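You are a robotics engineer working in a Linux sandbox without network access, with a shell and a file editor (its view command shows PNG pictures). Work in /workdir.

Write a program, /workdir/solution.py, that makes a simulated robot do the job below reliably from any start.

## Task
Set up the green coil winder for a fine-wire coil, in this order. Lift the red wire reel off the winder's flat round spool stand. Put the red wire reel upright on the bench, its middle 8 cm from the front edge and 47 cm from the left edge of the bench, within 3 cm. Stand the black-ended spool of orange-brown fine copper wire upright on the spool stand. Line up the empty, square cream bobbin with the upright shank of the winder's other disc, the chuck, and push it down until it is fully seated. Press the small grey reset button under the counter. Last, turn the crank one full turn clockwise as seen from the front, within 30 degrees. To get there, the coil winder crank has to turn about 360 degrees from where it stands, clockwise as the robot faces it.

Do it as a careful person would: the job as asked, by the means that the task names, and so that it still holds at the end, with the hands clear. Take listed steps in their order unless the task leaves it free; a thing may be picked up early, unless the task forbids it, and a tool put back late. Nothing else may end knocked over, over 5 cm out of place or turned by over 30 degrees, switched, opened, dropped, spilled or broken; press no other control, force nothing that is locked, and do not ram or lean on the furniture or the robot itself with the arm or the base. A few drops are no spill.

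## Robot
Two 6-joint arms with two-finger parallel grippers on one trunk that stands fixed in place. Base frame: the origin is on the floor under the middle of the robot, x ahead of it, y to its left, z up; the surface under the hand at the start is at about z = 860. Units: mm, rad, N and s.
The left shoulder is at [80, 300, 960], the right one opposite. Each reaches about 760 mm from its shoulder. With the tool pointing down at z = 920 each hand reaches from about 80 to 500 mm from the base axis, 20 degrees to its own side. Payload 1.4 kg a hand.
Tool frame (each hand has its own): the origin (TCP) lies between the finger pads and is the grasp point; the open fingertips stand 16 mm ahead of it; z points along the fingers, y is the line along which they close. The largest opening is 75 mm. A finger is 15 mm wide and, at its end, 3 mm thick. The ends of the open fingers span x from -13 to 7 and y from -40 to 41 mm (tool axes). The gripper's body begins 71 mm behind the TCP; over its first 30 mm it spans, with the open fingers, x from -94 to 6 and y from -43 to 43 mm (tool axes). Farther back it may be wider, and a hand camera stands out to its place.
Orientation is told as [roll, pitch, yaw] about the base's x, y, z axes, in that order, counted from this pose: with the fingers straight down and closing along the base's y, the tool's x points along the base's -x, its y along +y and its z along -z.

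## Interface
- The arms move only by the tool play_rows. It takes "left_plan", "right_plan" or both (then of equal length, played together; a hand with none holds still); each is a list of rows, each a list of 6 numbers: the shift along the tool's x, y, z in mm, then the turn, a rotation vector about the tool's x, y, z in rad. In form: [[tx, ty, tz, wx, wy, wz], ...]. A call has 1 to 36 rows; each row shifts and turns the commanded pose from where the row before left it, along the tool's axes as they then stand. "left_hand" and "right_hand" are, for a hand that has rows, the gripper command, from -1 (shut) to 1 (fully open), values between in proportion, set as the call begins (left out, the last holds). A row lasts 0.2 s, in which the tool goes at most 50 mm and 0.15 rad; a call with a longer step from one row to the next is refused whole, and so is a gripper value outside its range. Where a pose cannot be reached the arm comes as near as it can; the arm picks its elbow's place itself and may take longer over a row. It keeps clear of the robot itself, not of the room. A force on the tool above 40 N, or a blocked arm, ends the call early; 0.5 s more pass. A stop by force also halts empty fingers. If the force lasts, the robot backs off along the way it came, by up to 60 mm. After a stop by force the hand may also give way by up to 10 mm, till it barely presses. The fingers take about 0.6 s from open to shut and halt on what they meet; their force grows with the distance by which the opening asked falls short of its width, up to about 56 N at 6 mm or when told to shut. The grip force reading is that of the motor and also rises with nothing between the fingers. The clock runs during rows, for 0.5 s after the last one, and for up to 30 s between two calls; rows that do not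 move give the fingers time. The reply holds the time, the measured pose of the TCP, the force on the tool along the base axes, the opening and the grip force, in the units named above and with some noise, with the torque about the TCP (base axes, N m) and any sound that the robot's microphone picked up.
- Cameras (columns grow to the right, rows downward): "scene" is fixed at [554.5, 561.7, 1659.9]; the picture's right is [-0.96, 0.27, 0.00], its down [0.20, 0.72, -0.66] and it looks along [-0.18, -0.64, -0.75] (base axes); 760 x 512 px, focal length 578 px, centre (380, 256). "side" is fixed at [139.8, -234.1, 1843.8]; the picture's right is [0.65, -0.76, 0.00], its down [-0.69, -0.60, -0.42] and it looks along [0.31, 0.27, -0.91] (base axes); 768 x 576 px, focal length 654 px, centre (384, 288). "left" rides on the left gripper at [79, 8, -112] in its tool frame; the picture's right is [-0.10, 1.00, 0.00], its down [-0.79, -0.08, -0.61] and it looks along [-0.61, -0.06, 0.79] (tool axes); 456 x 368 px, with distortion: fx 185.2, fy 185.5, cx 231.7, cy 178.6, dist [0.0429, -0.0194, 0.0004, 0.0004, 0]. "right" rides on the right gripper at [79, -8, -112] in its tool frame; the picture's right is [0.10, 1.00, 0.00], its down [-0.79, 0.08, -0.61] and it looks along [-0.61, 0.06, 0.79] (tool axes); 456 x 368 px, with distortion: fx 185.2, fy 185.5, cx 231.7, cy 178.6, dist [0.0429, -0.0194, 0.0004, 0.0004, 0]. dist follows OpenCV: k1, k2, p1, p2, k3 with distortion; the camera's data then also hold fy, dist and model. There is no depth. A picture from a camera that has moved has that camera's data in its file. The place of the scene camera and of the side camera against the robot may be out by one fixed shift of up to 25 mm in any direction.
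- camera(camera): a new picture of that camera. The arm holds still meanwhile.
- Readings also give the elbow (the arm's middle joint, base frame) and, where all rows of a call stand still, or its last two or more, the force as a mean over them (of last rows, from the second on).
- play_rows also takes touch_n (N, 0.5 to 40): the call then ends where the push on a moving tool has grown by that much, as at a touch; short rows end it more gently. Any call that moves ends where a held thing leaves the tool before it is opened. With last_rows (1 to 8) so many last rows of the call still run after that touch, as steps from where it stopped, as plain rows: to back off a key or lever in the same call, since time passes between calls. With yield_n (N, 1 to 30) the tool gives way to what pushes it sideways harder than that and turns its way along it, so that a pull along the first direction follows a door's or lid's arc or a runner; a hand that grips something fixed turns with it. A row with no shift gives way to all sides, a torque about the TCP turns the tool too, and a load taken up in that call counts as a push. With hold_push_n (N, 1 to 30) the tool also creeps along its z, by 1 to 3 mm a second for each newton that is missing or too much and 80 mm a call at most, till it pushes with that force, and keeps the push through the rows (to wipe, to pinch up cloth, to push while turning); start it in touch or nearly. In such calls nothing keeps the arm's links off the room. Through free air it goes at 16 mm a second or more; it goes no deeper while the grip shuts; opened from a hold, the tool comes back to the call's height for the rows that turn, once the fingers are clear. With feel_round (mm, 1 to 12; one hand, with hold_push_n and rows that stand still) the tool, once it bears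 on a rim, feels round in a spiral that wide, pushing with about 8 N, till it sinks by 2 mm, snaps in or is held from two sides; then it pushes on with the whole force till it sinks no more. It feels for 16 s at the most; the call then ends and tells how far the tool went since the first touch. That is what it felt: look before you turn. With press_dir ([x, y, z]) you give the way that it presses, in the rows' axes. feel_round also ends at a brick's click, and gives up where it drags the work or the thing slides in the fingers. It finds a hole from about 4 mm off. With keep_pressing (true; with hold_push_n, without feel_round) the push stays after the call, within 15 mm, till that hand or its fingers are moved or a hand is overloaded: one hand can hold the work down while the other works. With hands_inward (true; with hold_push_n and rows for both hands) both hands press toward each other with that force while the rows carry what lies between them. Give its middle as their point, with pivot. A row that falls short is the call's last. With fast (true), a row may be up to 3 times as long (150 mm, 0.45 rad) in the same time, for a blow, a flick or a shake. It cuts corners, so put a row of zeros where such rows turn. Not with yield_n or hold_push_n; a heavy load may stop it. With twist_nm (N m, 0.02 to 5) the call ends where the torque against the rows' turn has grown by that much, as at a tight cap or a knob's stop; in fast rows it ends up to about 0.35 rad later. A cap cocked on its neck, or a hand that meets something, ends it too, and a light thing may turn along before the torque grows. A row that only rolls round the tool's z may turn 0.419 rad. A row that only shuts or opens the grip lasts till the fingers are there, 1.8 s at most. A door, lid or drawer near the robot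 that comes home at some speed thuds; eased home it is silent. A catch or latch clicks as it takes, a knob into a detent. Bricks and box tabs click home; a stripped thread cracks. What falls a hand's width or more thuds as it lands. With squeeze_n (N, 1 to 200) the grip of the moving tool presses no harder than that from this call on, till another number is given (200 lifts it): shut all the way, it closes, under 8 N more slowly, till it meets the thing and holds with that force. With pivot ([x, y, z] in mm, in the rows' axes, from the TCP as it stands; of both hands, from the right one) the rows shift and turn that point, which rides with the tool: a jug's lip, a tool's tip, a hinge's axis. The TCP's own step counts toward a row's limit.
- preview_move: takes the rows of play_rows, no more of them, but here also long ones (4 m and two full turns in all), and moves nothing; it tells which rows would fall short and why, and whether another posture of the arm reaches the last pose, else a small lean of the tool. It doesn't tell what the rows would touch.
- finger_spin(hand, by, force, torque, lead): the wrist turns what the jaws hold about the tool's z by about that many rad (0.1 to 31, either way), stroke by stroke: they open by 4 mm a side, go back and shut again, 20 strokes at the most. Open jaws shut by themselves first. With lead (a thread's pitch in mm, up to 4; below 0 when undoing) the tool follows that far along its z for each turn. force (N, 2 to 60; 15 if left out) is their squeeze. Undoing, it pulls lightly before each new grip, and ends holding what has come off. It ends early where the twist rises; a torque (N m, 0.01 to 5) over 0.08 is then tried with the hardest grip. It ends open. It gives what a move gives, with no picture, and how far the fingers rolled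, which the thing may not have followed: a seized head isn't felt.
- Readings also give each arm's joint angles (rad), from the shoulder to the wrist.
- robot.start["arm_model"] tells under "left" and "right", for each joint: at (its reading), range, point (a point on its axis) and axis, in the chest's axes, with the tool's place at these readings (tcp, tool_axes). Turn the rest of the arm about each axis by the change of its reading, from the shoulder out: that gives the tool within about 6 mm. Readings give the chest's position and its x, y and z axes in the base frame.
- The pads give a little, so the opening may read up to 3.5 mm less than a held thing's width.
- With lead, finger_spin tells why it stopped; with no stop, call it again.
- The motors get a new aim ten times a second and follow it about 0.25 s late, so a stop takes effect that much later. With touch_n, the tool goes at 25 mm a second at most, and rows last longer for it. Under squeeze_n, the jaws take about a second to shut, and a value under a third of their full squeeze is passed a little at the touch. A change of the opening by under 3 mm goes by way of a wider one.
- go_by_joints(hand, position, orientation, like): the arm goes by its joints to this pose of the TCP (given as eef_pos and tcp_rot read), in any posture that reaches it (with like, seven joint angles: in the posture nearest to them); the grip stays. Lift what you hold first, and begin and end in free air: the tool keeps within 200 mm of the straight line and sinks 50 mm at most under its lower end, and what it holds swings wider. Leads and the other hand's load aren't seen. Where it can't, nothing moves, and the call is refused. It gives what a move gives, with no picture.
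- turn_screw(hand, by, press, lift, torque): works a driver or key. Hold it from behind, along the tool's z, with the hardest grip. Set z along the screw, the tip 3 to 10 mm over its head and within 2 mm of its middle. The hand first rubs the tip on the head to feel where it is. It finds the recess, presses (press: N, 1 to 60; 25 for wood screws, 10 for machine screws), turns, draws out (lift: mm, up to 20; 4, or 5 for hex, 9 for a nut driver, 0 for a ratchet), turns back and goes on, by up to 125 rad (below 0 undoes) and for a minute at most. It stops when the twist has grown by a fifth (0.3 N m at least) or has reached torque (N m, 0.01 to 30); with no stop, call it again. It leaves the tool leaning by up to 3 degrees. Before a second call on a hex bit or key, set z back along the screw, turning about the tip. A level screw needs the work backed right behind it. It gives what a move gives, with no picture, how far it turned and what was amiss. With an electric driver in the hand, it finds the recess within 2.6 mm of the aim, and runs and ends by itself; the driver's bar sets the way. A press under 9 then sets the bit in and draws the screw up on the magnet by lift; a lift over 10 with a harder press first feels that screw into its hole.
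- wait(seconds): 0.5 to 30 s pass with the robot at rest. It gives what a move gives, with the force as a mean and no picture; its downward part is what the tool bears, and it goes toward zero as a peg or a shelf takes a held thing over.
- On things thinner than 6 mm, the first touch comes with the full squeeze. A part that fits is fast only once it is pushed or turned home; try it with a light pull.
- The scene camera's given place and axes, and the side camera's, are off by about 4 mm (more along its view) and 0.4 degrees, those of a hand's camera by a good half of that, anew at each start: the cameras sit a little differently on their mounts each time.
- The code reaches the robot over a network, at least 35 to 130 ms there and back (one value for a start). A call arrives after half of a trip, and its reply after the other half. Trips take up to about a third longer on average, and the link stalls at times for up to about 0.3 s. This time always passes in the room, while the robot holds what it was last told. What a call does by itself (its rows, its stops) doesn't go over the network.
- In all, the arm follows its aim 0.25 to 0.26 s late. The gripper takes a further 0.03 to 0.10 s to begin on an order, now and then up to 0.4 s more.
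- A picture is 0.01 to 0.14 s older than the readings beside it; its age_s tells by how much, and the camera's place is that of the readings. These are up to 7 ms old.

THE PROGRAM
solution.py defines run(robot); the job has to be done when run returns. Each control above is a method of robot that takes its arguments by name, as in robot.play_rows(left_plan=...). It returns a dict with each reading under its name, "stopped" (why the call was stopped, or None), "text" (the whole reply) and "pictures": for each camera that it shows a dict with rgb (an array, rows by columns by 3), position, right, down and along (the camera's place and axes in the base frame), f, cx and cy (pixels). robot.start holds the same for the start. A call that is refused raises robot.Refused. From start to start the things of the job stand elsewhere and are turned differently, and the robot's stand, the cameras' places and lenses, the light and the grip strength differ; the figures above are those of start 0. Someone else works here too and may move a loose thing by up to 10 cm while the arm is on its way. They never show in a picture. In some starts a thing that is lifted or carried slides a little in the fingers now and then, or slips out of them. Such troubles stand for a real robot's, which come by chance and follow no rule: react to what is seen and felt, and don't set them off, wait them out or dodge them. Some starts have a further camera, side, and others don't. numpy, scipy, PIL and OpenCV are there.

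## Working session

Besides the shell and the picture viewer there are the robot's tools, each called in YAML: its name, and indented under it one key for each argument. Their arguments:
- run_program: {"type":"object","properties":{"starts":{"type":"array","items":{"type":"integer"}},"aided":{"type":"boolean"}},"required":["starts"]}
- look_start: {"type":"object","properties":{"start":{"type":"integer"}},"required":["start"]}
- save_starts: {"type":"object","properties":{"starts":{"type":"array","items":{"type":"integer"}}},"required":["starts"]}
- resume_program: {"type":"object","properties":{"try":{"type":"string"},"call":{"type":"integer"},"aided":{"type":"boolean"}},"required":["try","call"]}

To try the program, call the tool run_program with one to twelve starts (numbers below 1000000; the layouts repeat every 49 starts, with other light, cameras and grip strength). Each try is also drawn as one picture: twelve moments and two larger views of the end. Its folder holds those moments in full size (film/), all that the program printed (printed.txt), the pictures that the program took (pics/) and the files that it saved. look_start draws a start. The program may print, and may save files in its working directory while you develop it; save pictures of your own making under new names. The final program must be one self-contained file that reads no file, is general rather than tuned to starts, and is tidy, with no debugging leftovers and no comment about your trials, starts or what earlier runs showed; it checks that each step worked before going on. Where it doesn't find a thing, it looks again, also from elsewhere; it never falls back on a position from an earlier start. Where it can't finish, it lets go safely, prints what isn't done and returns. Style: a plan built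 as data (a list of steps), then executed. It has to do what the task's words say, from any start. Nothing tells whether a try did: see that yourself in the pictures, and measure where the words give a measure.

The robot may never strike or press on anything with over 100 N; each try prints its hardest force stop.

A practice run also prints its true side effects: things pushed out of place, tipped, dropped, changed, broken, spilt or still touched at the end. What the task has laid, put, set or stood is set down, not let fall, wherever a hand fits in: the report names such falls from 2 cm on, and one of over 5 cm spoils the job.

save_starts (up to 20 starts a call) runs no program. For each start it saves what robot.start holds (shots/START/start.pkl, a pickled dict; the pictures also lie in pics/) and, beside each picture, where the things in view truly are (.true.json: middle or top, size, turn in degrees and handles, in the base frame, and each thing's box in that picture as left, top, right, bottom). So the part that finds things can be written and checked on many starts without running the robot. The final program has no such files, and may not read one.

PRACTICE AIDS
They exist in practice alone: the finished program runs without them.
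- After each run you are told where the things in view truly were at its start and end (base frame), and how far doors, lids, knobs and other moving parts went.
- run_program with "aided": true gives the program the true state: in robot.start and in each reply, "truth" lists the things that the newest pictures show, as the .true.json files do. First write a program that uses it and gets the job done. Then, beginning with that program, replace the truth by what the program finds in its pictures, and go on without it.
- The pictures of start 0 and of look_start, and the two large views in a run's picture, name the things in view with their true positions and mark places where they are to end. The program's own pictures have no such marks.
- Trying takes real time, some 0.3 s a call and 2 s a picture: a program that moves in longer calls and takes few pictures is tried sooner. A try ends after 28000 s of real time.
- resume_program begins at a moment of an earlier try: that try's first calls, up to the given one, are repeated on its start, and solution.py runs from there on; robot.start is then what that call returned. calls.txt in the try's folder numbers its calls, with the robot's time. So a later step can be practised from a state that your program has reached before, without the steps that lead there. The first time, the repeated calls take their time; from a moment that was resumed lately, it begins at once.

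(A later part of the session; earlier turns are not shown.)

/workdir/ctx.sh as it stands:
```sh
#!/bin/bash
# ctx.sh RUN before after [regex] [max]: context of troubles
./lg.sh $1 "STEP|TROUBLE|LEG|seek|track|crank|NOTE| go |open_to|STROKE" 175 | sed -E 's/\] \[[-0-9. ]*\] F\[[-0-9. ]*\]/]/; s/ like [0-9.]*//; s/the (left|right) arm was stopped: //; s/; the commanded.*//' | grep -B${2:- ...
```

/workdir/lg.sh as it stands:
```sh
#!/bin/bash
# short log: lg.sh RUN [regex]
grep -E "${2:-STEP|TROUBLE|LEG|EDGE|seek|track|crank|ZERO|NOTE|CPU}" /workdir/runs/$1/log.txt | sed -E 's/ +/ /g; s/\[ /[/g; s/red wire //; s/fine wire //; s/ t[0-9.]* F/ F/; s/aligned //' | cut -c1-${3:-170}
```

run_program:
  starts: [119,120,122,123,125,127,129,131,132,133,135,136]
  aided: true

```text
start 119: the program ran to its end; ended at 359 s after 159 calls; force stops 0; side effects: none; picture: runs/026_start119/film.png
truly, at the start (base frame, mm): insulated wire reel middle [616.0, -139.0, 1001.0], turned -95.0 degrees; fine copper wire spool middle [436.0, 18.0, 885.0], turned 105.0 degrees; winder spool stand top [610.0, -155.0, 984.0], turned -90.0 degrees; coil bobbin middle [664.0, 168.0, 882.0], turned 160.0 degrees; winder chuck top [590.0, -20.0, 987.0], turned -90.0 degrees; coil winder reset button middle [507.0, -15.0, 898.0], slid to -0.0 (shut 0.0, open 3.0); coil winder crank middle [475.0, -140.0, 899.0], turned to -0.0 degrees (shut 0.0, open 360.0); new field coil middle [490.0, -422.0, 876.0], turned -90.0 degrees; winding bench left drawer middle [584.0, -300.0, 743.0], slid to 0.0 (shut 0.0, open 386.0); varnish tin middle [650.0, -422.0, 890.0], turned -90.0 degrees; varnish brush middle [590.0, -532.0, 867.0], turned -170.0 degrees; coil winder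 spindle middle [590.0, -20.0, 986.0], turned to 0.0 degrees (shut 0.0, open 360.0)
truly, at the end (base frame, mm): insulated wire reel middle [461.0, -269.0, 877.0], turned -95.0 degrees; fine copper wire spool middle [610.0, -157.0, 1009.0], turned 98.0 degrees; winder spool stand top [610.0, -155.0, 984.0], turned -90.0 degrees; coil bobbin middle [592.0, -22.0, 1009.0], turned -177.0 degrees; winder chuck top [590.0, -20.0, 987.0], turned -87.0 degrees; coil winder reset button middle [507.0, -15.0, 898.0], slid to -0.0 (shut 0.0, open 3.0); coil winder crank middle [475.0, -140.0, 899.0], turned to 360.3 degrees (shut 0.0, open 360.0); new field coil middle [490.0, -422.0, 876.0], turned -90.0 degrees; varnish brush middle [590.0, -532.0, 867.0], turned -170.0 degrees; varnish tin middle [650.0, -422.0, 890.0], turned -90.0 degrees; blue component cabinet valves drawer middle [157.0, 753.0, 1021.0], slid to -0.0 (shut 0.0, open 125.0); blue component cabinet motors six volt drawer middle [157.0, 753.0, 1096.0], slid to -0.0 (shut 0.0, open 125.0); winding bench left drawer middle [584.0, -300.0, 743.0], slid to 0.0 (shut 0.0, open 386.0); blue component cabinet tuners drawer middle [157.0, 753.0, 1171.0], slid to 0.0 (shut 0.0, open 125.0)
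truly, parts that move: coil winder reset button slides from 0 (shut) to 3 (open) mm: -0 at the start, -0 to 3 on the way, -0 at the end; coil winder crank turns from 0 (shut) to 360 (open) degrees: -0 at the start, -0.1 to 360.3 on the way, 360.3 at the end; winding bench left drawer slides from 0 (shut) to 386 (open) mm: 0 at the start, 0 to 0 on the way, 0 at the end; coil winder spindle turns from 0 (shut) to 360 (open) degrees: 0 at the start, -1 to 2882.5 on the way, 2882.5 at the end; blue component cabinet valves drawer slides from 0 (shut) to 125 (open) mm: -0 at the start, -0 to -0 on the way, -0 at the end; blue component cabinet motors six volt drawer slides from 0 (shut) to 125 (open) mm: -0 at the start, -0 to -0 on the way, -0 at the end; blue component cabinet tuners drawer slides from 0 (shut) to 125 (open) mm: 0 at the start, 0 to 0 on the way, 0 at the end
The winder is set up.

start 120: the program ran to its end; ended at 321 s after 142 calls; force stops 0; side effects: none; picture: runs/026_start120/film.png
truly, at the start (base frame, mm): insulated wire reel middle [613.0, -2.0, 1001.0], turned -32.0 degrees; fine copper wire spool middle [475.0, 154.0, 885.0], turned -129.0 degrees; winder spool stand top [610.0, -55.0, 984.0], turned -90.0 degrees; coil bobbin middle [581.0, 222.0, 882.0], turned 136.0 degrees; winder chuck top [590.0, 80.0, 987.0], turned -90.0 degrees; coil winder reset button middle [507.0, 85.0, 898.0], slid to -0.0 (shut 0.0, open 3.0); coil winder crank middle [475.0, -40.0, 899.0], turned to -0.0 degrees (shut 0.0, open 360.0); new field coil middle [490.0, -318.0, 876.0], turned -90.0 degrees; varnish brush middle [590.0, -428.0, 867.0], turned -170.0 degrees; varnish tin middle [650.0, -318.0, 890.0], turned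 -90.0 degrees; winding bench left drawer middle [584.0, -200.0, 743.0], slid to 0.0 (shut 0.0, open 386.0); coil winder spindle middle [590.0, 80.0, 986.0], turned to 0.0 degrees (shut 0.0, open 360.0)
truly, at the end (base frame, mm): insulated wire reel middle [458.0, -168.0, 877.0], turned -47.0 degrees; fine copper wire spool middle [608.0, -55.0, 1009.0], turned -120.0 degrees; winder spool stand top [610.0, -55.0, 984.0], turned -90.0 degrees; coil bobbin middle [589.0, 80.0, 1009.0], turned 180.0 degrees; winder chuck top [590.0, 80.0, 987.0], turned -90.0 degrees; coil winder reset button middle [507.0, 85.0, 898.0], slid to -0.0 (shut 0.0, open 3.0); coil winder crank middle [475.0, -40.0, 899.0], turned to 360.0 degrees (shut 0.0, open 360.0); new field coil middle [490.0, -318.0, 876.0], turned -90.0 degrees; varnish brush middle [590.0, -428.0, 867.0], turned -170.0 degrees; coil winder spindle middle [590.0, 80.0, 986.0], turned to 2879.7 degrees (shut 0.0, open 360.0); varnish tin middle [650.0, -318.0, 890.0], turned -90.0 degrees
truly, parts that move: coil winder reset button slides from 0 (shut) to 3 (open) mm: -0 at the start, -0 to 3 on the way, -0 at the end; coil winder crank turns from 0 (shut) to 360 (open) degrees: -0 at the start, -0.3 to 360 on the way, 360 at the end; winding bench left drawer slides from 0 (shut) to 386 (open) mm: 0 at the start, 0 to 0 on the way, 0 at the end; coil winder spindle turns from 0 (shut) to 360 (open) degrees: 0 at the start, -2.7 to 2879.7 on the way, 2879.7 at the end
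The winder is set up.

start 122: the program ran to its end; ended at 312 s after 134 calls; force stops 0; side effects: none; picture: runs/026_start122/film.png
truly, at the start (base frame, mm): insulated wire reel middle [569.0, -103.0, 1001.0], turned -81.0 degrees; fine copper wire spool middle [421.0, 53.0, 885.0], turned -28.0 degrees; winder spool stand top [560.0, -105.0, 984.0], turned -90.0 degrees; coil bobbin middle [555.0, 217.0, 882.0], turned -93.0 degrees; winder chuck top [540.0, 30.0, 987.0], turned -90.0 degrees; coil winder crank middle [425.0, -90.0, 899.0], turned to -0.0 degrees (shut 0.0, open 360.0); new field coil middle [440.0, -386.0, 876.0], turned -90.0 degrees; winding bench left drawer middle [534.0, -250.0, 743.0], slid to 0.0 (shut 0.0, open 386.0); varnish tin middle [600.0, -386.0, 890.0], turned -90.0 degrees; varnish brush middle [540.0, -496.0, 867.0], turned -170.0 degrees; coil winder spindle middle [540.0, 30.0, 986.0], turned to 0.0 degrees (shut 0.0, open 360.0)
truly, at the end (base frame, mm): insulated wire reel middle [411.0, -219.0, 877.0], turned -73.0 degrees; fine copper wire spool middle [557.0, -106.0, 1009.0], turned -28.0 degrees; winder spool stand top [560.0, -105.0, 984.0], turned -90.0 degrees; coil bobbin middle [540.0, 29.0, 1009.0], turned -57.0 degrees; winder chuck top [540.0, 30.0, 987.0], turned -61.0 degrees; coil winder reset button middle [457.0, 35.0, 898.0], slid to -0.0 (shut 0.0, open 3.0); coil winder crank middle [425.0, -88.0, 899.0], turned to 363.7 degrees (shut 0.0, open 360.0); new field coil middle [440.0, -386.0, 876.0], turned -90.0 degrees; varnish brush middle [540.0, -496.0, 867.0], turned -170.0 degrees; varnish tin middle [600.0, -386.0, 890.0], turned -90.0 degrees; coil winder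 spindle middle [540.0, 30.0, 986.0], turned to 2909.3 degrees (shut 0.0, open 360.0); winding bench left drawer middle [534.0, -250.0, 743.0], slid to 0.0 (shut 0.0, open 386.0)
truly, parts that move: coil winder crank turns from 0 (shut) to 360 (open) degrees: -0 at the start, -0 to 363.7 on the way, 363.7 at the end; winding bench left drawer slides from 0 (shut) to 386 (open) mm: 0 at the start, 0 to 0 on the way, 0 at the end; coil winder spindle turns from 0 (shut) to 360 (open) degrees: 0 at the start, 0 to 2909.3 on the way, 2909.3 at the end; coil winder reset button slides from 0 (shut) to 3 (open) mm: -0 at the start, -0 to 3 on the way, -0 at the end
The winder is set up.

start 123: the program ran to its end; ended at 408 s after 189 calls; force stops 0; side effects: none; picture: runs/026_start123/film.png
truly, at the start (base frame, mm): insulated wire reel middle [615.0, -17.0, 1001.0], turned 93.0 degrees; fine copper wire spool middle [438.0, 288.0, 885.0], turned -172.0 degrees; winder spool stand top [610.0, -5.0, 984.0], turned -90.0 degrees; coil bobbin middle [568.0, 293.0, 882.0], turned -97.0 degrees; winder chuck top [590.0, 130.0, 987.0], turned -90.0 degrees; coil winder reset button middle [507.0, 135.0, 898.0], slid to -0.0 (shut 0.0, open 3.0); coil winder crank middle [475.0, 10.0, 899.0], turned to -0.0 degrees (shut 0.0, open 360.0); new field coil middle [434.0, -320.0, 876.0], turned -90.0 degrees; varnish brush middle [534.0, -430.0, 867.0], turned -170.0 degrees; varnish tin middle [594.0, -320.0, 890.0], turned -90.0 degrees; coil winder spindle middle [590.0, 130.0, 986.0], turned to 0.0 degrees (shut 0.0, open 360.0); winding bench left drawer middle [584.0, -150.0, 743.0], slid to 0.0 (shut 0.0, open 386.0)
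truly, at the end (base frame, mm): insulated wire reel middle [461.0, -120.0, 877.0], turned 100.0 degrees; fine copper wire spool middle [615.0, -8.0, 1009.0], turned -179.0 degrees; winder spool stand top [610.0, -5.0, 984.0], turned -90.0 degrees; coil bobbin middle [590.0, 129.0, 1009.0], turned -111.0 degrees; winder chuck top [590.0, 130.0, 987.0], turned -110.0 degrees; coil winder reset button middle [507.0, 135.0, 898.0], slid to -0.0 (shut 0.0, open 3.0); coil winder crank middle [475.0, 8.0, 899.0], turned to 357.5 degrees (shut 0.0, open 360.0); new field coil middle [434.0, -320.0, 876.0], turned -90.0 degrees; varnish brush middle [534.0, -430.0, 867.0], turned -170.0 degrees; varnish tin middle [594.0, -320.0, 890.0], turned -90.0 degrees; coil winder spindle middle [590.0, 130.0, 986.0], turned to 2860.2 degrees (shut 0.0, open 360.0)
truly, parts that move: coil winder reset button slides from 0 (shut) to 3 (open) mm: -0 at the start, -0 to 3 on the way, -0 at the end; coil winder crank turns from 0 (shut) to 360 (open) degrees: -0 at the start, -0 to 357.5 on the way, 357.5 at the end; coil winder spindle turns from 0 (shut) to 360 (open) degrees: 0 at the start, 0 to 2860.2 on the way, 2860.2 at the end; winding bench left drawer slides from 0 (shut) to 386 (open) mm: 0 at the start, 0 to 0 on the way, 0 at the end
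Trouble: the bobbin does not go down into its place.
The winder is set up.

start 125: the program ran to its end; ended at 322 s after 144 calls; force stops 0; side effects: none; picture: runs/026_start125/film.png
truly, at the start (base frame, mm): insulated wire reel middle [626.0, -108.0, 1001.0], turned 124.0 degrees; fine copper wire spool middle [444.0, 183.0, 885.0], turned -123.0 degrees; winder spool stand top [610.0, -105.0, 984.0], turned -90.0 degrees; coil bobbin middle [579.0, 166.0, 882.0], turned -136.0 degrees; winder chuck top [590.0, 30.0, 987.0], turned -90.0 degrees; coil winder reset button middle [507.0, 35.0, 898.0], slid to -0.0 (shut 0.0, open 3.0); coil winder crank middle [475.0, -90.0, 899.0], turned to -0.0 degrees (shut 0.0, open 360.0); new field coil middle [490.0, -386.0, 876.0], turned -90.0 degrees; winding bench left drawer middle [584.0, -250.0, 743.0], slid to 0.0 (shut 0.0, open 386.0); varnish tin middle [650.0, -386.0, 890.0], turned -90.0 degrees; varnish brush middle [590.0, -496.0, 867.0], turned -170.0 degrees; coil winder spindle middle [590.0, 30.0, 986.0], turned to 0.0 degrees (shut 0.0, open 360.0)
truly, at the end (base frame, mm): insulated wire reel middle [460.0, -218.0, 877.0], turned 87.0 degrees; fine copper wire spool middle [608.0, -105.0, 1009.0], turned -138.0 degrees; winder spool stand top [610.0, -105.0, 984.0], turned -90.0 degrees; coil bobbin middle [591.0, 29.0, 1009.0], turned -65.0 degrees; winder chuck top [590.0, 30.0, 987.0], turned -65.0 degrees; coil winder reset button middle [507.0, 35.0, 898.0], slid to -0.0 (shut 0.0, open 3.0); coil winder crank middle [475.0, -88.0, 899.0], turned to 363.1 degrees (shut 0.0, open 360.0); new field coil middle [490.0, -386.0, 876.0], turned -90.0 degrees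; varnish brush middle [590.0, -496.0, 867.0], turned -170.0 degrees; varnish tin middle [650.0, -386.0, 890.0], turned -90.0 degrees; winding bench left drawer middle [584.0, -250.0, 743.0], slid to 0.0 (shut 0.0, open 386.0); coil winder spindle middle [590.0, 30.0, 986.0], turned to 2904.7 degrees (shut 0.0, open 360.0)
truly, parts that move: coil winder reset button slides from 0 (shut) to 3 (open) mm: -0 at the start, -0 to 2.6 on the way, -0 at the end; coil winder crank turns from 0 (shut) to 360 (open) degrees: -0 at the start, -0.1 to 363.1 on the way, 363.1 at the end; winding bench left drawer slides from 0 (shut) to 386 (open) mm: 0 at the start, 0 to 0 on the way, 0 at the end; coil winder spindle turns from 0 (shut) to 360 (open) degrees: 0 at the start, -0.9 to 2904.7 on the way, 2904.7 at the end
The winder is set up.

start 127: the program ran to its end; ended at 420 s after 198 calls; force stops 0; side effects: none; picture: runs/026_start127/film.png
truly, at the start (base frame, mm): insulated wire reel middle [622.0, -51.0, 1001.0], turned 29.0 degrees; fine copper wire spool middle [473.0, 231.0, 885.0], turned 164.0 degrees; winder spool stand top [610.0, -55.0, 984.0], turned -90.0 degrees; coil bobbin middle [677.0, 212.0, 882.0], turned -7.0 degrees; winder chuck top [590.0, 80.0, 987.0], turned -90.0 degrees; coil winder reset button middle [507.0, 85.0, 898.0], slid to -0.0 (shut 0.0, open 3.0); coil winder crank middle [475.0, -40.0, 899.0], turned to -0.0 degrees (shut 0.0, open 360.0); new field coil middle [537.0, -370.0, 876.0], turned -90.0 degrees; winding bench left drawer middle [584.0, -200.0, 743.0], slid to 0.0 (shut 0.0, open 386.0); varnish brush middle [637.0, -480.0, 867.0], turned -170.0 degrees; varnish tin middle [697.0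, -370.0, 890.0], turned -90.0 degrees; coil winder spindle middle [590.0, 80.0, 986.0], turned to 0.0 degrees (shut 0.0, open 360.0)
truly, at the end (base frame, mm): insulated wire reel middle [453.0, -171.0, 877.0], turned 32.0 degrees; fine copper wire spool middle [613.0, -55.0, 1009.0], turned 141.0 degrees; winder spool stand top [610.0, -55.0, 984.0], turned -90.0 degrees; coil bobbin middle [592.0, 79.0, 1009.0], turned 20.0 degrees; winder chuck top [590.0, 80.0, 987.0], turned -71.0 degrees; coil winder reset button middle [507.0, 85.0, 898.0], slid to -0.0 (shut 0.0, open 3.0); coil winder crank middle [475.0, -39.0, 899.0], turned to 362.3 degrees (shut 0.0, open 360.0); new field coil middle [537.0, -370.0, 876.0], turned -90.0 degrees; coil winder spindle middle [590.0, 80.0, 986.0], turned to 2898.7 degrees (shut 0.0, open 360.0); varnish brush middle [637.0, -480.0, 867.0], turned -170.0 degrees
truly, parts that move: coil winder reset button slides from 0 (shut) to 3 (open) mm: -0 at the start, -0 to 3 on the way, -0 at the end; coil winder crank turns from 0 (shut) to 360 (open) degrees: -0 at the start, -0.4 to 362.3 on the way, 362.3 at the end; winding bench left drawer slides from 0 (shut) to 386 (open) mm: 0 at the start, 0 to 0 on the way, 0 at the end; coil winder spindle turns from 0 (shut) to 360 (open) degrees: 0 at the start, -2.9 to 2898.7 on the way, 2898.7 at the end
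Trouble: the bobbin does not go down into its place.
The winder is set up.

start 129: the program ran to its end; ended at 486 s after 92 calls; force stops 0; side effects: none; picture: runs/026_start129/film.png
truly, at the start (base frame, mm): insulated wire reel middle [621.0, -48.0, 1001.0], turned -174.0 degrees; fine copper wire spool middle [471.0, 162.0, 885.0], turned 21.0 degrees; winder spool stand top [610.0, -55.0, 984.0], turned -90.0 degrees; coil bobbin middle [541.0, 258.0, 882.0], turned 88.0 degrees; winder chuck top [590.0, 80.0, 987.0], turned -90.0 degrees; coil winder reset button middle [507.0, 85.0, 898.0], slid to -0.0 (shut 0.0, open 3.0); coil winder crank middle [475.0, -40.0, 899.0], turned to -0.0 degrees (shut 0.0, open 360.0); new field coil middle [490.0, -331.0, 876.0], turned -90.0 degrees; varnish brush middle [590.0, -441.0, 867.0], turned -170.0 degrees; varnish tin middle [650.0, -331.0, 890.0], turned -90.0 degrees; winding bench left drawer middle [584.0, -200.0, 743.0], slid to 0.0 (shut 0.0, open 386.0); coil winder spindle middle [590.0, 80.0, 986.0], turned to 0.0 degrees (shut 0.0, open 360.0)
truly, at the end (base frame, mm): insulated wire reel middle [621.0, -48.0, 1001.0], turned -174.0 degrees; fine copper wire spool middle [471.0, 162.0, 885.0], turned 21.0 degrees; winder spool stand top [610.0, -55.0, 984.0], turned -90.0 degrees; coil bobbin middle [541.0, 258.0, 882.0], turned 88.0 degrees; winder chuck top [590.0, 80.0, 987.0], turned -90.0 degrees; coil winder reset button middle [507.0, 85.0, 898.0], slid to -0.0 (shut 0.0, open 3.0); coil winder crank middle [475.0, -40.0, 899.0], turned to -0.0 degrees (shut 0.0, open 360.0); new field coil middle [490.0, -331.0, 876.0], turned -90.0 degrees; varnish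 brush middle [590.0, -441.0, 867.0], turned -170.0 degrees; varnish tin middle [650.0, -331.0, 890.0], turned -90.0 degrees; coil winder spindle middle [590.0, 80.0, 986.0], turned to 0.0 degrees (shut 0.0, open 360.0); winding bench left drawer middle [584.0, -200.0, 743.0], slid to 0.0 (shut 0.0, open 386.0)
truly, parts that move: coil winder reset button slides from 0 (shut) to 3 (open) mm: -0 at the start, -0 to -0 on the way, -0 at the end; coil winder crank turns from 0 (shut) to 360 (open) degrees: -0 at the start, -0 to -0 on the way, -0 at the end; winding bench left drawer slides from 0 (shut) to 386 (open) mm: 0 at the start, 0 to 0 on the way, 0 at the end; coil winder spindle turns from 0 (shut) to 360 (open) degrees: 0 at the start, 0 to 0 on the way, 0 at the end
Trouble: no hand can carry the red wire reel to its place.
Trouble: no hand can carry the red wire reel to its place.
Trouble: no hand can carry the red wire reel to its place.
Trouble: no hand can carry the red wire reel to its place.
Trouble: no hand can carry the red wire reel to its place.
Trouble: no hand can carry the red wire reel to its place.
Trouble: no hand can carry the red wire reel to its place.
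Trouble: no hand can carry the red wire reel to its place.
Trouble: no hand can carry the red wire reel to its place.
Trouble: no hand can carry the red wire reel to its place.
Not done: put the red wire reel on the bench; stand the fine wire spool on the spool stand; seat the bobbin on the chuck; press the reset button; turn the crank one full turn clockwise; take the hands clear and see that all still holds.

start 131: the program ran to its end; ended at 317 s after 143 calls; force stops 0; side effects: none; picture: runs/026_start131/film.png
truly, at the start (base frame, mm): insulated wire reel middle [618.0, -104.0, 1001.0], turned -13.0 degrees; fine copper wire spool middle [475.0, 193.0, 885.0], turned 40.0 degrees; winder spool stand top [610.0, -105.0, 984.0], turned -90.0 degrees; coil bobbin middle [672.0, 220.0, 882.0], turned 9.0 degrees; winder chuck top [590.0, 30.0, 987.0], turned -90.0 degrees; coil winder reset button middle [507.0, 35.0, 898.0], slid to -0.0 (shut 0.0, open 3.0); coil winder crank middle [475.0, -90.0, 899.0], turned to -0.0 degrees (shut 0.0, open 360.0); new field coil middle [517.0, -420.0, 876.0], turned -90.0 degrees; winding bench left drawer middle [584.0, -250.0, 743.0], slid to 0.0 (shut 0.0, open 386.0); varnish tin middle [677.0, -420.0, 890.0], turned -90.0 degrees; varnish brush middle [617.0, -530.0, 867.0], turned -170.0 degrees; coil winder spindle middle [590.0, 30.0, 986.0], turned to 0.0 degrees (shut 0.0, open 360.0)
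truly, at the end (base frame, mm): insulated wire reel middle [456.0, -217.0, 877.0], turned -6.0 degrees; fine copper wire spool middle [608.0, -106.0, 1009.0], turned 18.0 degrees; winder spool stand top [610.0, -105.0, 984.0], turned -90.0 degrees; coil bobbin middle [591.0, 30.0, 1009.0], turned 13.0 degrees; winder chuck top [590.0, 30.0, 987.0], turned -75.0 degrees; coil winder reset button middle [507.0, 35.0, 898.0], slid to -0.0 (shut 0.0, open 3.0); coil winder crank middle [475.0, -89.0, 899.0], turned to 361.8 degrees (shut 0.0, open 360.0); new field coil middle [517.0, -420.0, 876.0], turned -90.0 degrees; varnish brush middle [617.0, -530.0, 867.0], turned -170.0 degrees; winding bench left drawer middle [584.0, -250.0, 743.0], slid to 0.0 (shut 0.0, open 386.0); varnish tin middle [677.0, -420.0, 890.0], turned -90.0 degrees; coil winder spindle middle [590.0, 30.0, 986.0], turned to 2894.8 degrees (shut 0.0, open 360.0)
truly, parts that move: coil winder reset button slides from 0 (shut) to 3 (open) mm: -0 at the start, -0 to 3 on the way, -0 at the end; coil winder crank turns from 0 (shut) to 360 (open) degrees: -0 at the start, -0.1 to 361.8 on the way, 361.8 at the end; winding bench left drawer slides from 0 (shut) to 386 (open) mm: 0 at the start, 0 to 0 on the way, 0 at the end; coil winder spindle turns from 0 (shut) to 360 (open) degrees: 0 at the start, -1 to 2894.8 on the way, 2894.8 at the end
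The winder is set up.

start 132: the program ran to its end; ended at 326 s after 145 calls; force stops 0; side effects: none; picture: runs/026_start132/film.png
truly, at the start (base frame, mm): insulated wire reel middle [607.0, -42.0, 1001.0], turned 124.0 degrees; fine copper wire spool middle [460.0, 124.0, 885.0], turned 107.0 degrees; winder spool stand top [610.0, -55.0, 984.0], turned -90.0 degrees; coil bobbin middle [666.0, 239.0, 882.0], turned 60.0 degrees; winder chuck top [590.0, 80.0, 987.0], turned -90.0 degrees; coil winder reset button middle [507.0, 85.0, 898.0], slid to -0.0 (shut 0.0, open 3.0); coil winder crank middle [475.0, -40.0, 899.0], turned to -0.0 degrees (shut 0.0, open 360.0); new field coil middle [490.0, -345.0, 876.0], turned -90.0 degrees; varnish brush middle [590.0, -455.0, 867.0], turned -170.0 degrees; winding bench left drawer middle [584.0, -200.0, 743.0], slid to 0.0 (shut 0.0, open 386.0); varnish tin middle [650.0, -345.0, 890.0], turned -90.0 degrees; coil winder spindle middle [590.0, 80.0, 986.0], turned to 0.0 degrees (shut 0.0, open 360.0)
truly, at the end (base frame, mm): insulated wire reel middle [457.0, -171.0, 877.0], turned 116.0 degrees; fine copper wire spool middle [608.0, -55.0, 1009.0], turned 92.0 degrees; winder spool stand top [610.0, -55.0, 984.0], turned -90.0 degrees; coil bobbin middle [590.0, 80.0, 1009.0], turned 121.0 degrees; winder chuck top [590.0, 80.0, 987.0], turned -57.0 degrees; coil winder reset button middle [507.0, 85.0, 898.0], slid to -0.0 (shut 0.0, open 3.0); coil winder crank middle [475.0, -37.0, 899.0], turned to 364.2 degrees (shut 0.0, open 360.0); new field coil middle [490.0, -345.0, 876.0], turned -90.0 degrees; varnish brush middle [590.0, -455.0, 867.0], turned -170.0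 degrees; coil winder spindle middle [590.0, 80.0, 986.0], turned to 2913.4 degrees (shut 0.0, open 360.0); varnish tin middle [650.0, -345.0, 890.0], turned -90.0 degrees
truly, parts that move: coil winder reset button slides from 0 (shut) to 3 (open) mm: -0 at the start, -0 to 3 on the way, -0 at the end; coil winder crank turns from 0 (shut) to 360 (open) degrees: -0 at the start, -0 to 364.2 on the way, 364.2 at the end; winding bench left drawer slides from 0 (shut) to 386 (open) mm: 0 at the start, 0 to 0 on the way, 0 at the end; coil winder spindle turns from 0 (shut) to 360 (open) degrees: 0 at the start, -0.2 to 2913.4 on the way, 2913.4 at the end
The winder is set up.

start 133: the program ran to its end; ended at 360 s after 148 calls; force stops 0; side effects: none; picture: runs/026_start133/film.png
truly, at the start (base frame, mm): insulated wire reel middle [604.0, -42.0, 1001.0], turned 65.0 degrees; fine copper wire spool middle [460.0, 112.0, 885.0], turned 76.0 degrees; winder spool stand top [610.0, -55.0, 984.0], turned -90.0 degrees; coil bobbin middle [531.0, 214.0, 882.0], turned 40.0 degrees; winder chuck top [590.0, 80.0, 987.0], turned -90.0 degrees; coil winder reset button middle [507.0, 85.0, 898.0], slid to -0.0 (shut 0.0, open 3.0); coil winder crank middle [475.0, -40.0, 899.0], turned to -0.0 degrees (shut 0.0, open 360.0); new field coil middle [453.0, -370.0, 876.0], turned -90.0 degrees; varnish brush middle [553.0, -480.0, 867.0], turned -170.0 degrees; coil winder spindle middle [590.0, 80.0, 986.0], turned to 0.0 degrees (shut 0.0, open 360.0); varnish tin middle [613.0, -370.0, 890.0], turned -90.0 degrees; winding bench left drawer middle [584.0, -200.0, 743.0], slid to 0.0 (shut 0.0, open 386.0)
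truly, at the end (base frame, mm): insulated wire reel middle [457.0, -170.0, 877.0], turned 58.0 degrees; fine copper wire spool middle [609.0, -55.0, 1009.0], turned 55.0 degrees; winder spool stand top [610.0, -55.0, 984.0], turned -90.0 degrees; coil bobbin middle [592.0, 80.0, 1009.0], turned 127.0 degrees; winder chuck top [590.0, 80.0, 987.0], turned -54.0 degrees; coil winder reset button middle [507.0, 85.0, 898.0], slid to -0.0 (shut 0.0, open 3.0); coil winder crank middle [475.0, -37.0, 899.0], turned to 364.5 degrees (shut 0.0, open 360.0); new field coil middle [453.0, -370.0, 876.0], turned -90.0 degrees; varnish brush middle [553.0, -480.0, 867.0], turned -170.0 degrees; varnish tin middle [613.0, -370.0, 890.0], turned -90.0 degrees; coil winder spindle middle [590.0, 80.0, 986.0], turned to 2916.3 degrees (shut 0.0, open 360.0)
truly, parts that move: coil winder reset button slides from 0 (shut) to 3 (open) mm: -0 at the start, -0 to 3 on the way, -0 at the end; coil winder crank turns from 0 (shut) to 360 (open) degrees: -0 at the start, -0.1 to 364.5 on the way, 364.5 at the end; coil winder spindle turns from 0 (shut) to 360 (open) degrees: 0 at the start, -0.7 to 2916.3 on the way, 2916.3 at the end; winding bench left drawer slides from 0 (shut) to 386 (open) mm: 0 at the start, 0 to 0 on the way, 0 at the end
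The winder is set up.

start 135: the program ran to its end; ended at 821 s after 277 calls; force stops 0; side effects: none; picture: runs/026_start135/film.png
truly, at the start (base frame, mm): insulated wire reel middle [604.0, -69.0, 1001.0], turned -65.0 degrees; fine copper wire spool middle [453.0, 112.0, 885.0], turned 77.0 degrees; winder spool stand top [610.0, -55.0, 984.0], turned -90.0 degrees; coil bobbin middle [431.0, 192.0, 882.0], turned -179.0 degrees; winder chuck top [590.0, 80.0, 987.0], turned -90.0 degrees; coil winder reset button middle [507.0, 85.0, 898.0], slid to -0.0 (shut 0.0, open 3.0); coil winder crank middle [475.0, -40.0, 899.0], turned to -0.0 degrees (shut 0.0, open 360.0); new field coil middle [435.0, -370.0, 876.0], turned -90.0 degrees; varnish brush middle [535.0, -480.0, 867.0], turned -170.0 degrees; varnish tin middle [595.0, -370.0, 890.0], turned -90.0 degrees; coil winder spindle middle [590.0, 80.0, 986.0], turned to 0.0 degrees (shut 0.0, open 360.0); winding bench left drawer middle [584.0, -200.0, 743.0], slid to 0.0 (shut 0.0, open 386.0)
truly, at the end (base frame, mm): insulated wire reel middle [460.0, -170.0, 877.0], turned -70.0 degrees; fine copper wire spool middle [609.0, -57.0, 1009.0], turned 62.0 degrees; winder spool stand top [610.0, -55.0, 984.0], turned -90.0 degrees; coil bobbin middle [591.0, 81.0, 1009.0], turned -129.0 degrees; winder chuck top [590.0, 80.0, 987.0], turned -37.0 degrees; coil winder reset button middle [507.0, 85.0, 898.0], slid to -0.0 (shut 0.0, open 3.0); coil winder crank middle [475.0, -36.0, 900.0], turned to 366.6 degrees (shut 0.0, open 360.0); new field coil middle [435.0, -370.0, 876.0], turned -90.0 degrees; varnish brush middle [535.0, -480.0, 867.0], turned -170.0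 degrees; varnish tin middle [595.0, -370.0, 890.0], turned -90.0 degrees; coil winder spindle middle [590.0, 80.0, 986.0], turned to 2932.6 degrees (shut 0.0, open 360.0)
truly, parts that move: coil winder reset button slides from 0 (shut) to 3 (open) mm: -0 at the start, -0 to 3 on the way, -0 at the end; coil winder crank turns from 0 (shut) to 360 (open) degrees: -0 at the start, -0 to 366.6 on the way, 366.6 at the end; coil winder spindle turns from 0 (shut) to 360 (open) degrees: 0 at the start, 0 to 2932.6 on the way, 2932.6 at the end; winding bench left drawer slides from 0 (shut) to 386 (open) mm: 0 at the start, 0 to 0 on the way, 0 at the end
Trouble: the right arm was stopped: stopped in row 7 (right hand): the held thing left the tool; the commanded pose is now the measured one.
Trouble: the bobbin is not where it seems to be.
Trouble: the bobbin is not where it seems to be.
Trouble: the bobbin is not where it seems to be.
Not done: take the hands clear and see that all still holds.

start 136: the program ran to its end; ended at 342 s after 149 calls; force stops 0; side effects: none; picture: runs/026_start136/film.png
truly, at the start (base frame, mm): insulated wire reel middle [565.0, -59.0, 1001.0], turned -23.0 degrees; fine copper wire spool middle [432.0, 192.0, 885.0], turned -52.0 degrees; winder spool stand top [610.0, -55.0, 984.0], turned -90.0 degrees; coil bobbin middle [596.0, 230.0, 882.0], turned 126.0 degrees; winder chuck top [590.0, 80.0, 987.0], turned -90.0 degrees; coil winder reset button middle [507.0, 85.0, 898.0], slid to -0.0 (shut 0.0, open 3.0); coil winder crank middle [475.0, -40.0, 899.0], turned to -0.0 degrees (shut 0.0, open 360.0); new field coil middle [490.0, -319.0, 876.0], turned -90.0 degrees; varnish brush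 middle [590.0, -429.0, 867.0], turned -170.0 degrees; varnish tin middle [650.0, -319.0, 890.0], turned -90.0 degrees; winding bench left drawer middle [584.0, -200.0, 743.0], slid to 0.0 (shut 0.0, open 386.0); coil winder spindle middle [590.0, 80.0, 986.0], turned to 0.0 degrees (shut 0.0, open 360.0)
truly, at the end (base frame, mm): insulated wire reel middle [460.0, -171.0, 877.0], turned -1.0 degrees; winding bench top [710.0, -700.0, 860.0], turned -90.0 degrees; fine copper wire spool middle [610.0, -56.0, 1009.0], turned -75.0 degrees; winder spool stand top [610.0, -55.0, 984.0], turned -90.0 degrees; coil bobbin middle [592.0, 80.0, 1009.0], turned -152.0 degrees; winder chuck top [590.0, 80.0, 987.0], turned -63.0 degrees; coil winder reset button middle [507.0, 85.0, 898.0], slid to -0.0 (shut 0.0, open 3.0); coil winder crank middle [475.0, -38.0, 899.0], turned to 363.4 degrees (shut 0.0, open 360.0); new field coil middle [490.0, -319.0, 876.0], turned -90.0 degrees; varnish brush middle [590.0, -429.0, 867.0], turned -170.0 degrees; coil winder spindle middle [590.0, 80.0, 986.0], turned to 2907.2 degrees (shut 0.0, open 360.0); varnish tin middle [650.0, -319.0, 890.0], turned -90.0 degrees
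truly, parts that move: coil winder reset button slides from 0 (shut) to 3 (open) mm: -0 at the start, -0 to 3 on the way, -0 at the end; coil winder crank turns from 0 (shut) to 360 (open) degrees: -0 at the start, -0.3 to 363.4 on the way, 363.4 at the end; winding bench left drawer slides from 0 (shut) to 386 (open) mm: 0 at the start, 0 to 0 on the way, 0 at the end; coil winder spindle turns from 0 (shut) to 360 (open) degrees: 0 at the start, -2.2 to 2907.2 on the way, 2907.2 at the end
The winder is set up.
```

```bash
cd /workdir; grep -H EDGE runs/026*/log.txt | sed 's/runs.//; s/.log.txt:EDGE//' | awk '{printf "%s %s(%s) ", $1, substr($2,1,6), $3; if (NR%4==0) print ""}'; echo; ./lg.sh 026_start129 "STEP|EDGE|seek|look|TROUBLE" | head -20
```

```text
026_start119 -211.0(4) 026_start119 220.54(4) 026_start120 -211.8(4) 026_start120 218.75(4) 
026_start122 -210.2(4) 026_start122 219.46(4) 026_start123 -210.1(4) 026_start123 218.26(4) 
026_start125 -210.4(4) 026_start125 219.02(4) 026_start127 -214.7(4) 026_start127 217.76(4) 
026_start129 -210.3(4) 026_start129 121.71(4) 026_start131 -214.8(4) 026_start131 221.27(4) 
026_start132 -212.9(4) 026_start132 218.97(4) 026_start133 -213.3(4) 026_start133 217.51(4) 
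026_start135 -212.4(4) 026_start135 218.01(4) 026_start136 -210.8(4) 026_start136 218.75(4) 

STEP find the coil winder
STEP find the edges of the bench and the things
 l look#5 True fix [-15.7 3.3 11.2] [2.6 -2.2 -1.1] doubt 8.7
 r look#6 True fix [-12.7 3.1 1.8] [0.9 1.4 0.3] doubt 9.3
EDGE -210.38163470984634 4
EDGE 121.71051040837452 4
seek reel [32.4 -127.1 141.3] yaw 0.0 lean 0.3 TRUE mid [31. -128. 141.] yaw -174.0 tilt 0
seek spool [-118.3 81.8 24.8] yaw -0.0 lean 0.3 TRUE mid [-119. 82. 25.] yaw 21.0 tilt 0
seek bobbin [-48.7 177.3 23.5] yaw -2.4 lean 0.1 TRUE mid [-49. 178. 22.] yaw 88.0 tilt 0
STEP put the reel on the bench
TROUBLE no hand can carry the reel to its place
seek reel [32.3 -127.1 141.3] yaw 0.0 lean 0.3 TRUE mid [31. -128. 141.] yaw -174.0 tilt 0
TROUBLE no hand can carry the reel to its place
 l look#11 True fix [-3.9 -0.1 0.9] [0. 0.1 -0. ] doubt 6.9
seek reel [32.4 -127.1 141.3] yaw 0.0 lean 0.3 TRUE mid [31. -128. 141.] yaw -174.0 tilt 0
TROUBLE no hand can carry the reel to its place
 l look#14 True fix [-1. 0.1 0.9] [0.1 0. 0.1] doubt 6.0
 r look#15 True fix [-1.9 -0.3 -1.2] [0.3 0.3 -0.2] doubt 7.4
seek reel [32.4 -127.1 141.3] yaw 0.0 lean 0.3 TRUE mid [31. -128. 141.] yaw -174.0 tilt 0
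TROUBLE no hand can carry the reel to its place
```

```bash
cd /workdir && ./lg.sh 026_start135 "STEP|TROUBLE|LEG|seek|search|track|CHUCK" 200 | sed -n '/seat the bobbin/,$p' | head -70
```

```text
STEP seat the bobbin on the chuck
 CHUCK 0.5 TRUE -0.0
LEG bobbin left cost 0.8 hand [-0. -0. 10.5 -0. 55. 0. ] grasp [-158.6 110.9 33.6 1.7 55.2 0.2] leave [-0. -0. 160. 0.5 55. 0. ] to [0. 0. 149.5] yaw 0.5 lean 0.0
 track bobbin sup 0.81 n 135 like 0.00 [-162.6 111.6 22.2] yaw 1.4 lean 0.3 moved [-4. 0.7 -0.8] TRUE mid [-159. 112. 22.] yaw -179.0 tilt 0
 track bobbin sup 0.79 n 152 like 0.00 [-162.3 111.7 22.4] yaw 2.3 lean 0.4 moved [0.3 0.1 0.2] TRUE mid [-159. 112. 22.] yaw -179.0 tilt 0
 track bobbin sup 0.79 n 138 like 0.00 [-160. 114.9 58.2] yaw 1.8 lean 0.6 moved [0.8 1.1 -0.1] TRUE mid [-157. 116. 58.] yaw -179.0 tilt 0
LEG bobbin left cost 0.6 hand [-1.4 0.4 10.9 0.3 54.9 0.6] grasp [-161.6 115.2 69.1 2.1 55.5 0.6] leave [-1.4 0.4 160.4 0.8 54.9 0.6] to [0. 0. 149.5] yaw 0.5 lean 0.0
 track bobbin sup 0.74 n 131 like 0.00 [-72.9 61.4 200.6] yaw -8.5 lean 1.2 moved [0.1 0.2 -0.1] TRUE mid [-74. 61. 199.] yaw 171.0 tilt 2
 track bobbin sup 0.72 n 134 like 0.00 [1.2 1.9 188.2] yaw 0.6 lean 0.4 moved [0.7 -0. -0.1] TRUE mid [0. 2. 187.] yaw -180.0 tilt 0
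 track bobbin sup 0.63 n 105 like 0.00 [7.1 0.8 150.4] yaw 0.4 lean 2.4 moved [3.3 -0.2 0.4] TRUE mid [2. 1. 150.] yaw -180.0 tilt 0
 track bobbin sup 0.69 n 107 like 0.00 [3.8 0.4 150.6] yaw -0.4 lean 0.3 moved [-4.6 -1.9 -1.7] TRUE mid [1. 0. 149.] yaw 180.0 tilt 0
STEP press the reset button
STEP turn the crank one full turn clockwise
STEP take the hands clear and see that all still holds
 search#52 reel 0.90 [-130. -251.2 17.4] yaw 0.0 lean 0.6
 search#52 spool 0.50 [19.8 -135.8 148.5] yaw -0.0 lean 1.0
 search#52 bobbin 0.65 [2.1 4.7 147.1] yaw 50.6 lean 0.9
 search#52 bobbin 0.66 [1.7 3.9 148.1] yaw 50.6 lean 0.8
 search#52 bobbin 0.80 [43.7 111.4 22.3] yaw 50.8 lean 0.1
 search#53 reel 0.81 [-130.6 -255.2 17.4] yaw -0.0 lean 0.5
seek reel [-131.2 -250.8 19.1] yaw 7.4 lean 2.3 TRUE mid [-130. -250. 17.] yaw -70.0 tilt 0
seek spool [20.6 -136. 149.5] yaw 14.9 lean 0.6 TRUE mid [19. -137. 149.] yaw 62.0 tilt 0
seek bobbin [43.7 111.4 22.3] yaw 50.8 lean 0.1 TRUE mid [1. 1. 149.] yaw -129.0 tilt 0
 CHUCK None TRUE 366.6
 CHUCK None TRUE 366.6
 CHUCK None TRUE 366.6
 CHUCK -35.8 TRUE 366.6
 search#61 bobbin 0.65 [2.1 4.7 147.1] yaw 50.6 lean 0.9
 search#61 bobbin 0.65 [1.7 3.9 148.1] yaw 50.6 lean 0.8
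 search#61 bobbin 0.80 [43.8 111.4 22.3] yaw 51.0 lean 0.1
seek bobbin [43.8 111.4 22.3] yaw 51.0 lean 0.1 TRUE mid [1. 1. 149.] yaw -129.0 tilt 0
LEG bobbin left cost 3.5 hand [-0. -0. 10.5 -0. 55. 0. ] grasp [43.8 111.4 32.8 -39. 55.1 0. ] leave [-0. 0. 160. -35.8 55. 0. ] to [0. 0. 149.5] yaw -35.8 lean 0.0
 track bobbin sup 0.45 n 76 like 0.00 [56.3 110.2 37.5] yaw 46.1 lean 1.9 moved [12.6 -1.2 15.2] TRUE mid [1. 1. 149.] yaw -129.0 tilt 0
LEG bobbin left cost 3.8 hand [-0. -0. 10.5 -0. 50. 0. ] grasp [56.5 109.8 48. -43.9 48.2 0.8] leave [-0. 0. 160. -35.8 50. 0. ] to [0. 0. 149.5] yaw -35.8 lean 0.0
 track bobbin sup 0.19 n 41 like 0.00 None TRUE mid [1. 1. 149.] yaw -129.0 tilt 0
 search#64 bobbin 0.65 [2.1 4.7 147.1] yaw 50.6 lean 0.9
 search#64 bobbin 0.66 [1.7 3.9 148.1] yaw 50.6 lean 0.7
 search#64 bobbin 0.80 [43.8 111.4 22.3] yaw 51.1 lean 0.1
 search#64 bobbin 0.23 [273. 226.5 29.8] yaw 85.3 lean 42.8
seek bobbin [43.8 111.4 22.3] yaw 51.1 lean 0.1 TRUE mid [1. 1. 149.] yaw -129.0 tilt 0
LEG bobbin left cost 3.5 hand [-0. -0. 10.5 -0. 55. 0. ] grasp [43.8 111.4 32.8 -38.9 55.1 0. ] leave [-0. 0. 160. -35.8 55. 0. ] to [0. 0. 149.5] yaw -35.8 lean 0.0
 track bobbin sup 0.45 n 59 like 0.00 [57. 111.3 38.4] yaw 54.5 lean 10.1 moved [13.3 -0.1 16.1] TRUE mid [1. 1. 149.] yaw -129.0 tilt 0
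LEG bobbin left cost 7.2 hand [0. -0. 10.5 -0. 70. 0. ] grasp [58.8 110.8 48.7 -59.1 62.5 -6.8] leave [0. -0. 160. -35.8 70. 0. ] to [0. 0. 149.5] yaw -35.8 lean 0.0
 track bobbin sup 0.31 n 53 like 0.00 None TRUE mid [1. 1. 149.] yaw -129.0 tilt 0
 search#67 bobbin 0.65 [2.1 4.7 147.1] yaw 50.7 lean 0.9
 search#67 bobbin 0.66 [1.7 3.9 148.1] yaw 50.6 lean 0.8
 search#67 bobbin 0.80 [43.8 111.4 22.3] yaw 51.0 lean 0.1
 search#67 bobbin 0.23 [272.1 226.6 29.8] yaw 86.1 lean 42.5
seek bobbin [43.8 111.4 22.3] yaw 51.0 lean 0.1 TRUE mid [1. 1. 149.] yaw -129.0 tilt 0
LEG bobbin left cost 3.5 hand [-0. -0. 10.5 -0. 55. 0. ] grasp [43.8 111.4 32.8 -39. 55.1 0. ] leave [-0. 0. 160. -35.8 55. 0. ] to [0. 0. 149.5] yaw -35.8 lean 0.0
 track bobbin sup 0.49 n 64 like 0.00 [62.1 120.4 38.5] yaw 52.5 lean 10.1 moved [18.3 9. 16.2] TRUE mid [1. 1. 149.] yaw -129.0 tilt 0
TROUBLE the bobbin is not where it seems to be
 search#69 reel 0.89 [-130. -251.2 17.4] yaw -0.0 lean 0.6
 search#69 spool 0.50 [19.7 -135.8 148.5] yaw -0.0 lean 1.0
 search#69 bobbin 0.65 [2.1 4.6 147.2] yaw 50.6 lean 0.8
 search#69 bobbin 0.66 [1.7 3.8 148.1] yaw 50.6 lean 0.8
 search#69 bobbin 0.80 [43.8 111.4 22.3] yaw 51.0 lean 0.1
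 search#69 bobbin 0.23 [273.1 226.5 29.8] yaw 85.2 lean 42.7
 search#70 reel 0.82 [-130.6 -255.3 17.5] yaw -0.0 lean 0.5
 search#70 spool 0.60 [19.5 -139.7 149. ] yaw 0.0 lean 1.4
seek reel [-131.2 -250.8 19.1] yaw 7.4 lean 2.3 TRUE mid [-130. -250. 17.] yaw -70.0 tilt 0
seek spool [20.6 -136. 149.5] yaw 14.9 lean 0.6 TRUE mid [19. -137. 149.] yaw 62.0 tilt 0
seek bobbin [43.8 111.4 22.3] yaw 51.0 lean 0.1 TRUE mid [1. 1. 149.] yaw -129.0 tilt 0
 CHUCK -35.8 TRUE 366.6
 search#75 bobbin 0.65 [2.1 4.7 147.1] yaw 50.6 lean 0.9
 search#75 bobbin 0.66 [1.7 3.9 148.1] yaw 50.6 lean 0.8
 search#75 bobbin 0.80 [43.8 111.4 22.3] yaw 51.0 lean 0.1
 search#75 bobbin 0.31 [278.3 226.3 30.2] yaw 80.7 lean 46.2
seek bobbin [43.8 111.4 22.3] yaw 51.0 lean 0.1 TRUE mid [1. 1. 149.] yaw -129.0 tilt 0
LEG bobbin left cost 3.5 hand [-0. -0. 10.5 -0. 55. 0. ] grasp [43.7 111.4 32.8 -39. 55.1 0. ] leave [-0. 0. 160. -35.8 55. 0. ] to [0. 0. 149.5] yaw -35.8 lean 0.0
```

```bash
cd /workdir && for s in 123 127; do ./ctx.sh 026_start$s 9 2; grep CHUCK runs/026_start$s/log.txt; done
```

```text
 track bobbin sup 0.79 n 126 [-21. 164.9 53.9] yaw -7.5 lean 0.1 moved [1.1 -0.4 0.9] TRUE mid [-22. 163. 54.] yaw -97.0 tilt 0
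LEG bobbin left cost 0.6 hand [-2.6 0.4 9.2 -0.5 55.2 0.2] grasp [-23.5 165.7 63.1 -8. 55.1 0.1] leave [-2.6 0.6 158.7 -4.4 55.2 0.2] to [0. 0. 149.5] yaw -3.9 lean 0.0
 l go 13 to [-2.6 0.6 198.7 -4.4 55.2 0.2] miss [-1.1 1. -3.1] w48.2 g49.8 
 track bobbin sup 0.68 n 124 [-1.3 0.2 185.7] yaw -3.3 lean 1.3 moved [0.4 -0. -0.2] TRUE mid [-3. 0. 185.] yaw -93.0 tilt 1
 l go 2 to [-3.1 0.7 198.8 -4.7 56. 0.2] miss [-0.3 1.7 -1.1] w48.2 g49.8 
 track bobbin sup 0.74 n 132 [-1.4 0.3 188. ] yaw -3.6 lean 0.4 moved [-0.3 0.1 -0.1] TRUE mid [-3. 0. 188.] yaw -94.0 tilt 1
 l go 10 to [-2.7 0.6 158.9 -4.9 55.6 0.2] miss [1.4 -0.1 7.3] w48.2 g50.1 
 l go 1 to [-2.7 0.6 158.9 -4.9 55.6 0.2] miss [1.9 -0.2 4.5] w48.2 g49.7 
 track bobbin sup 0.76 n 145 [1.6 -1. 156.9] yaw -3.6 lean 1.3 moved [-0.9 0.2 0.1] TRUE mid [1. -1. 157.] yaw -94.0 tilt 2
TROUBLE the bobbin does not go down into its place
 l go 7 to [-0.3 -0.4 206.2 -4.8 56.6 -0.4] miss [0.1 -0.8 -7.1] w48.2 g49.8 
 track bobbin sup 0.72 n 142 [1.7 -1.6 187.2] yaw -3.3 lean 0.7 moved [0.8 -0.1 0. ] TRUE mid [0. -2. 186.] yaw -94.0 tilt 0
    CHUCK -3.9 TRUE -0.0
    CHUCK 1.9 TRUE 0.2
 l go 3 to [0.1 0.3 200.1 0.8 53.9 1.5] miss [-1. 0.9 -5.2] w48.5 g51.7 
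 track bobbin sup 0.66 n 122 [-2.5 -0.3 183.4] yaw -0.0 lean 0.9 moved [-0.1 -0. -0. ] TRUE mid [-3. -2. 182.] yaw -1.0 tilt 1
 l go 2 to [0.1 0.3 200.1 0.8 54. 1.4] miss [-0.2 -0.4 -2.7] w48.5 g52.0 
 l go 1 to [0.1 0.3 200.1 0.8 54. 1.4] miss [-0.9 -0.3 -3.6] w48.5 g51.4 
 l go 1 to [0.1 0.3 200.1 0.8 54. 1.4] miss [-0.2 0.6 2.3] w48.5 g52.2 
 track bobbin sup 0.75 n 137 [-0.6 -0.7 191.3] yaw 0.0 lean 0.1 moved [0.8 -0. -0.2] TRUE mid [-2. -2. 190.] yaw -1.0 tilt 0
 l go 11 to [-0.7 0.3 160.3 0.9 53.9 1.5] miss [-0.3 0.5 2.5] w48.5 g51.7 
 l go 1 to [-0.7 0.3 160.3 0.9 53.9 1.5] miss [2.2 -1.6 -1.8] w48.5 g51.8 
 track bobbin sup 0.65 n 117 [3.3 -0.7 147.9] yaw 2.0 lean 14.0 moved [0.3 0.2 -2.2] TRUE mid [1. -1. 150.] yaw 0.0 tilt 1
TROUBLE the bobbin does not go down into its place
 l go 7 to [2.2 -0.6 200.9 0.7 54.3 1.4] miss [-0.6 -0.2 -3.1] w48.5 g51.6 
 track bobbin sup 0.74 n 137 [1.6 -1.9 185.8] yaw -0.1 lean 0.7 moved [0.1 -0.4 2.2] TRUE mid [0. -2. 185.] yaw 0.0 tilt 0
    CHUCK 0.2 TRUE -0.0
    CHUCK 0.2 TRUE -0.0
```

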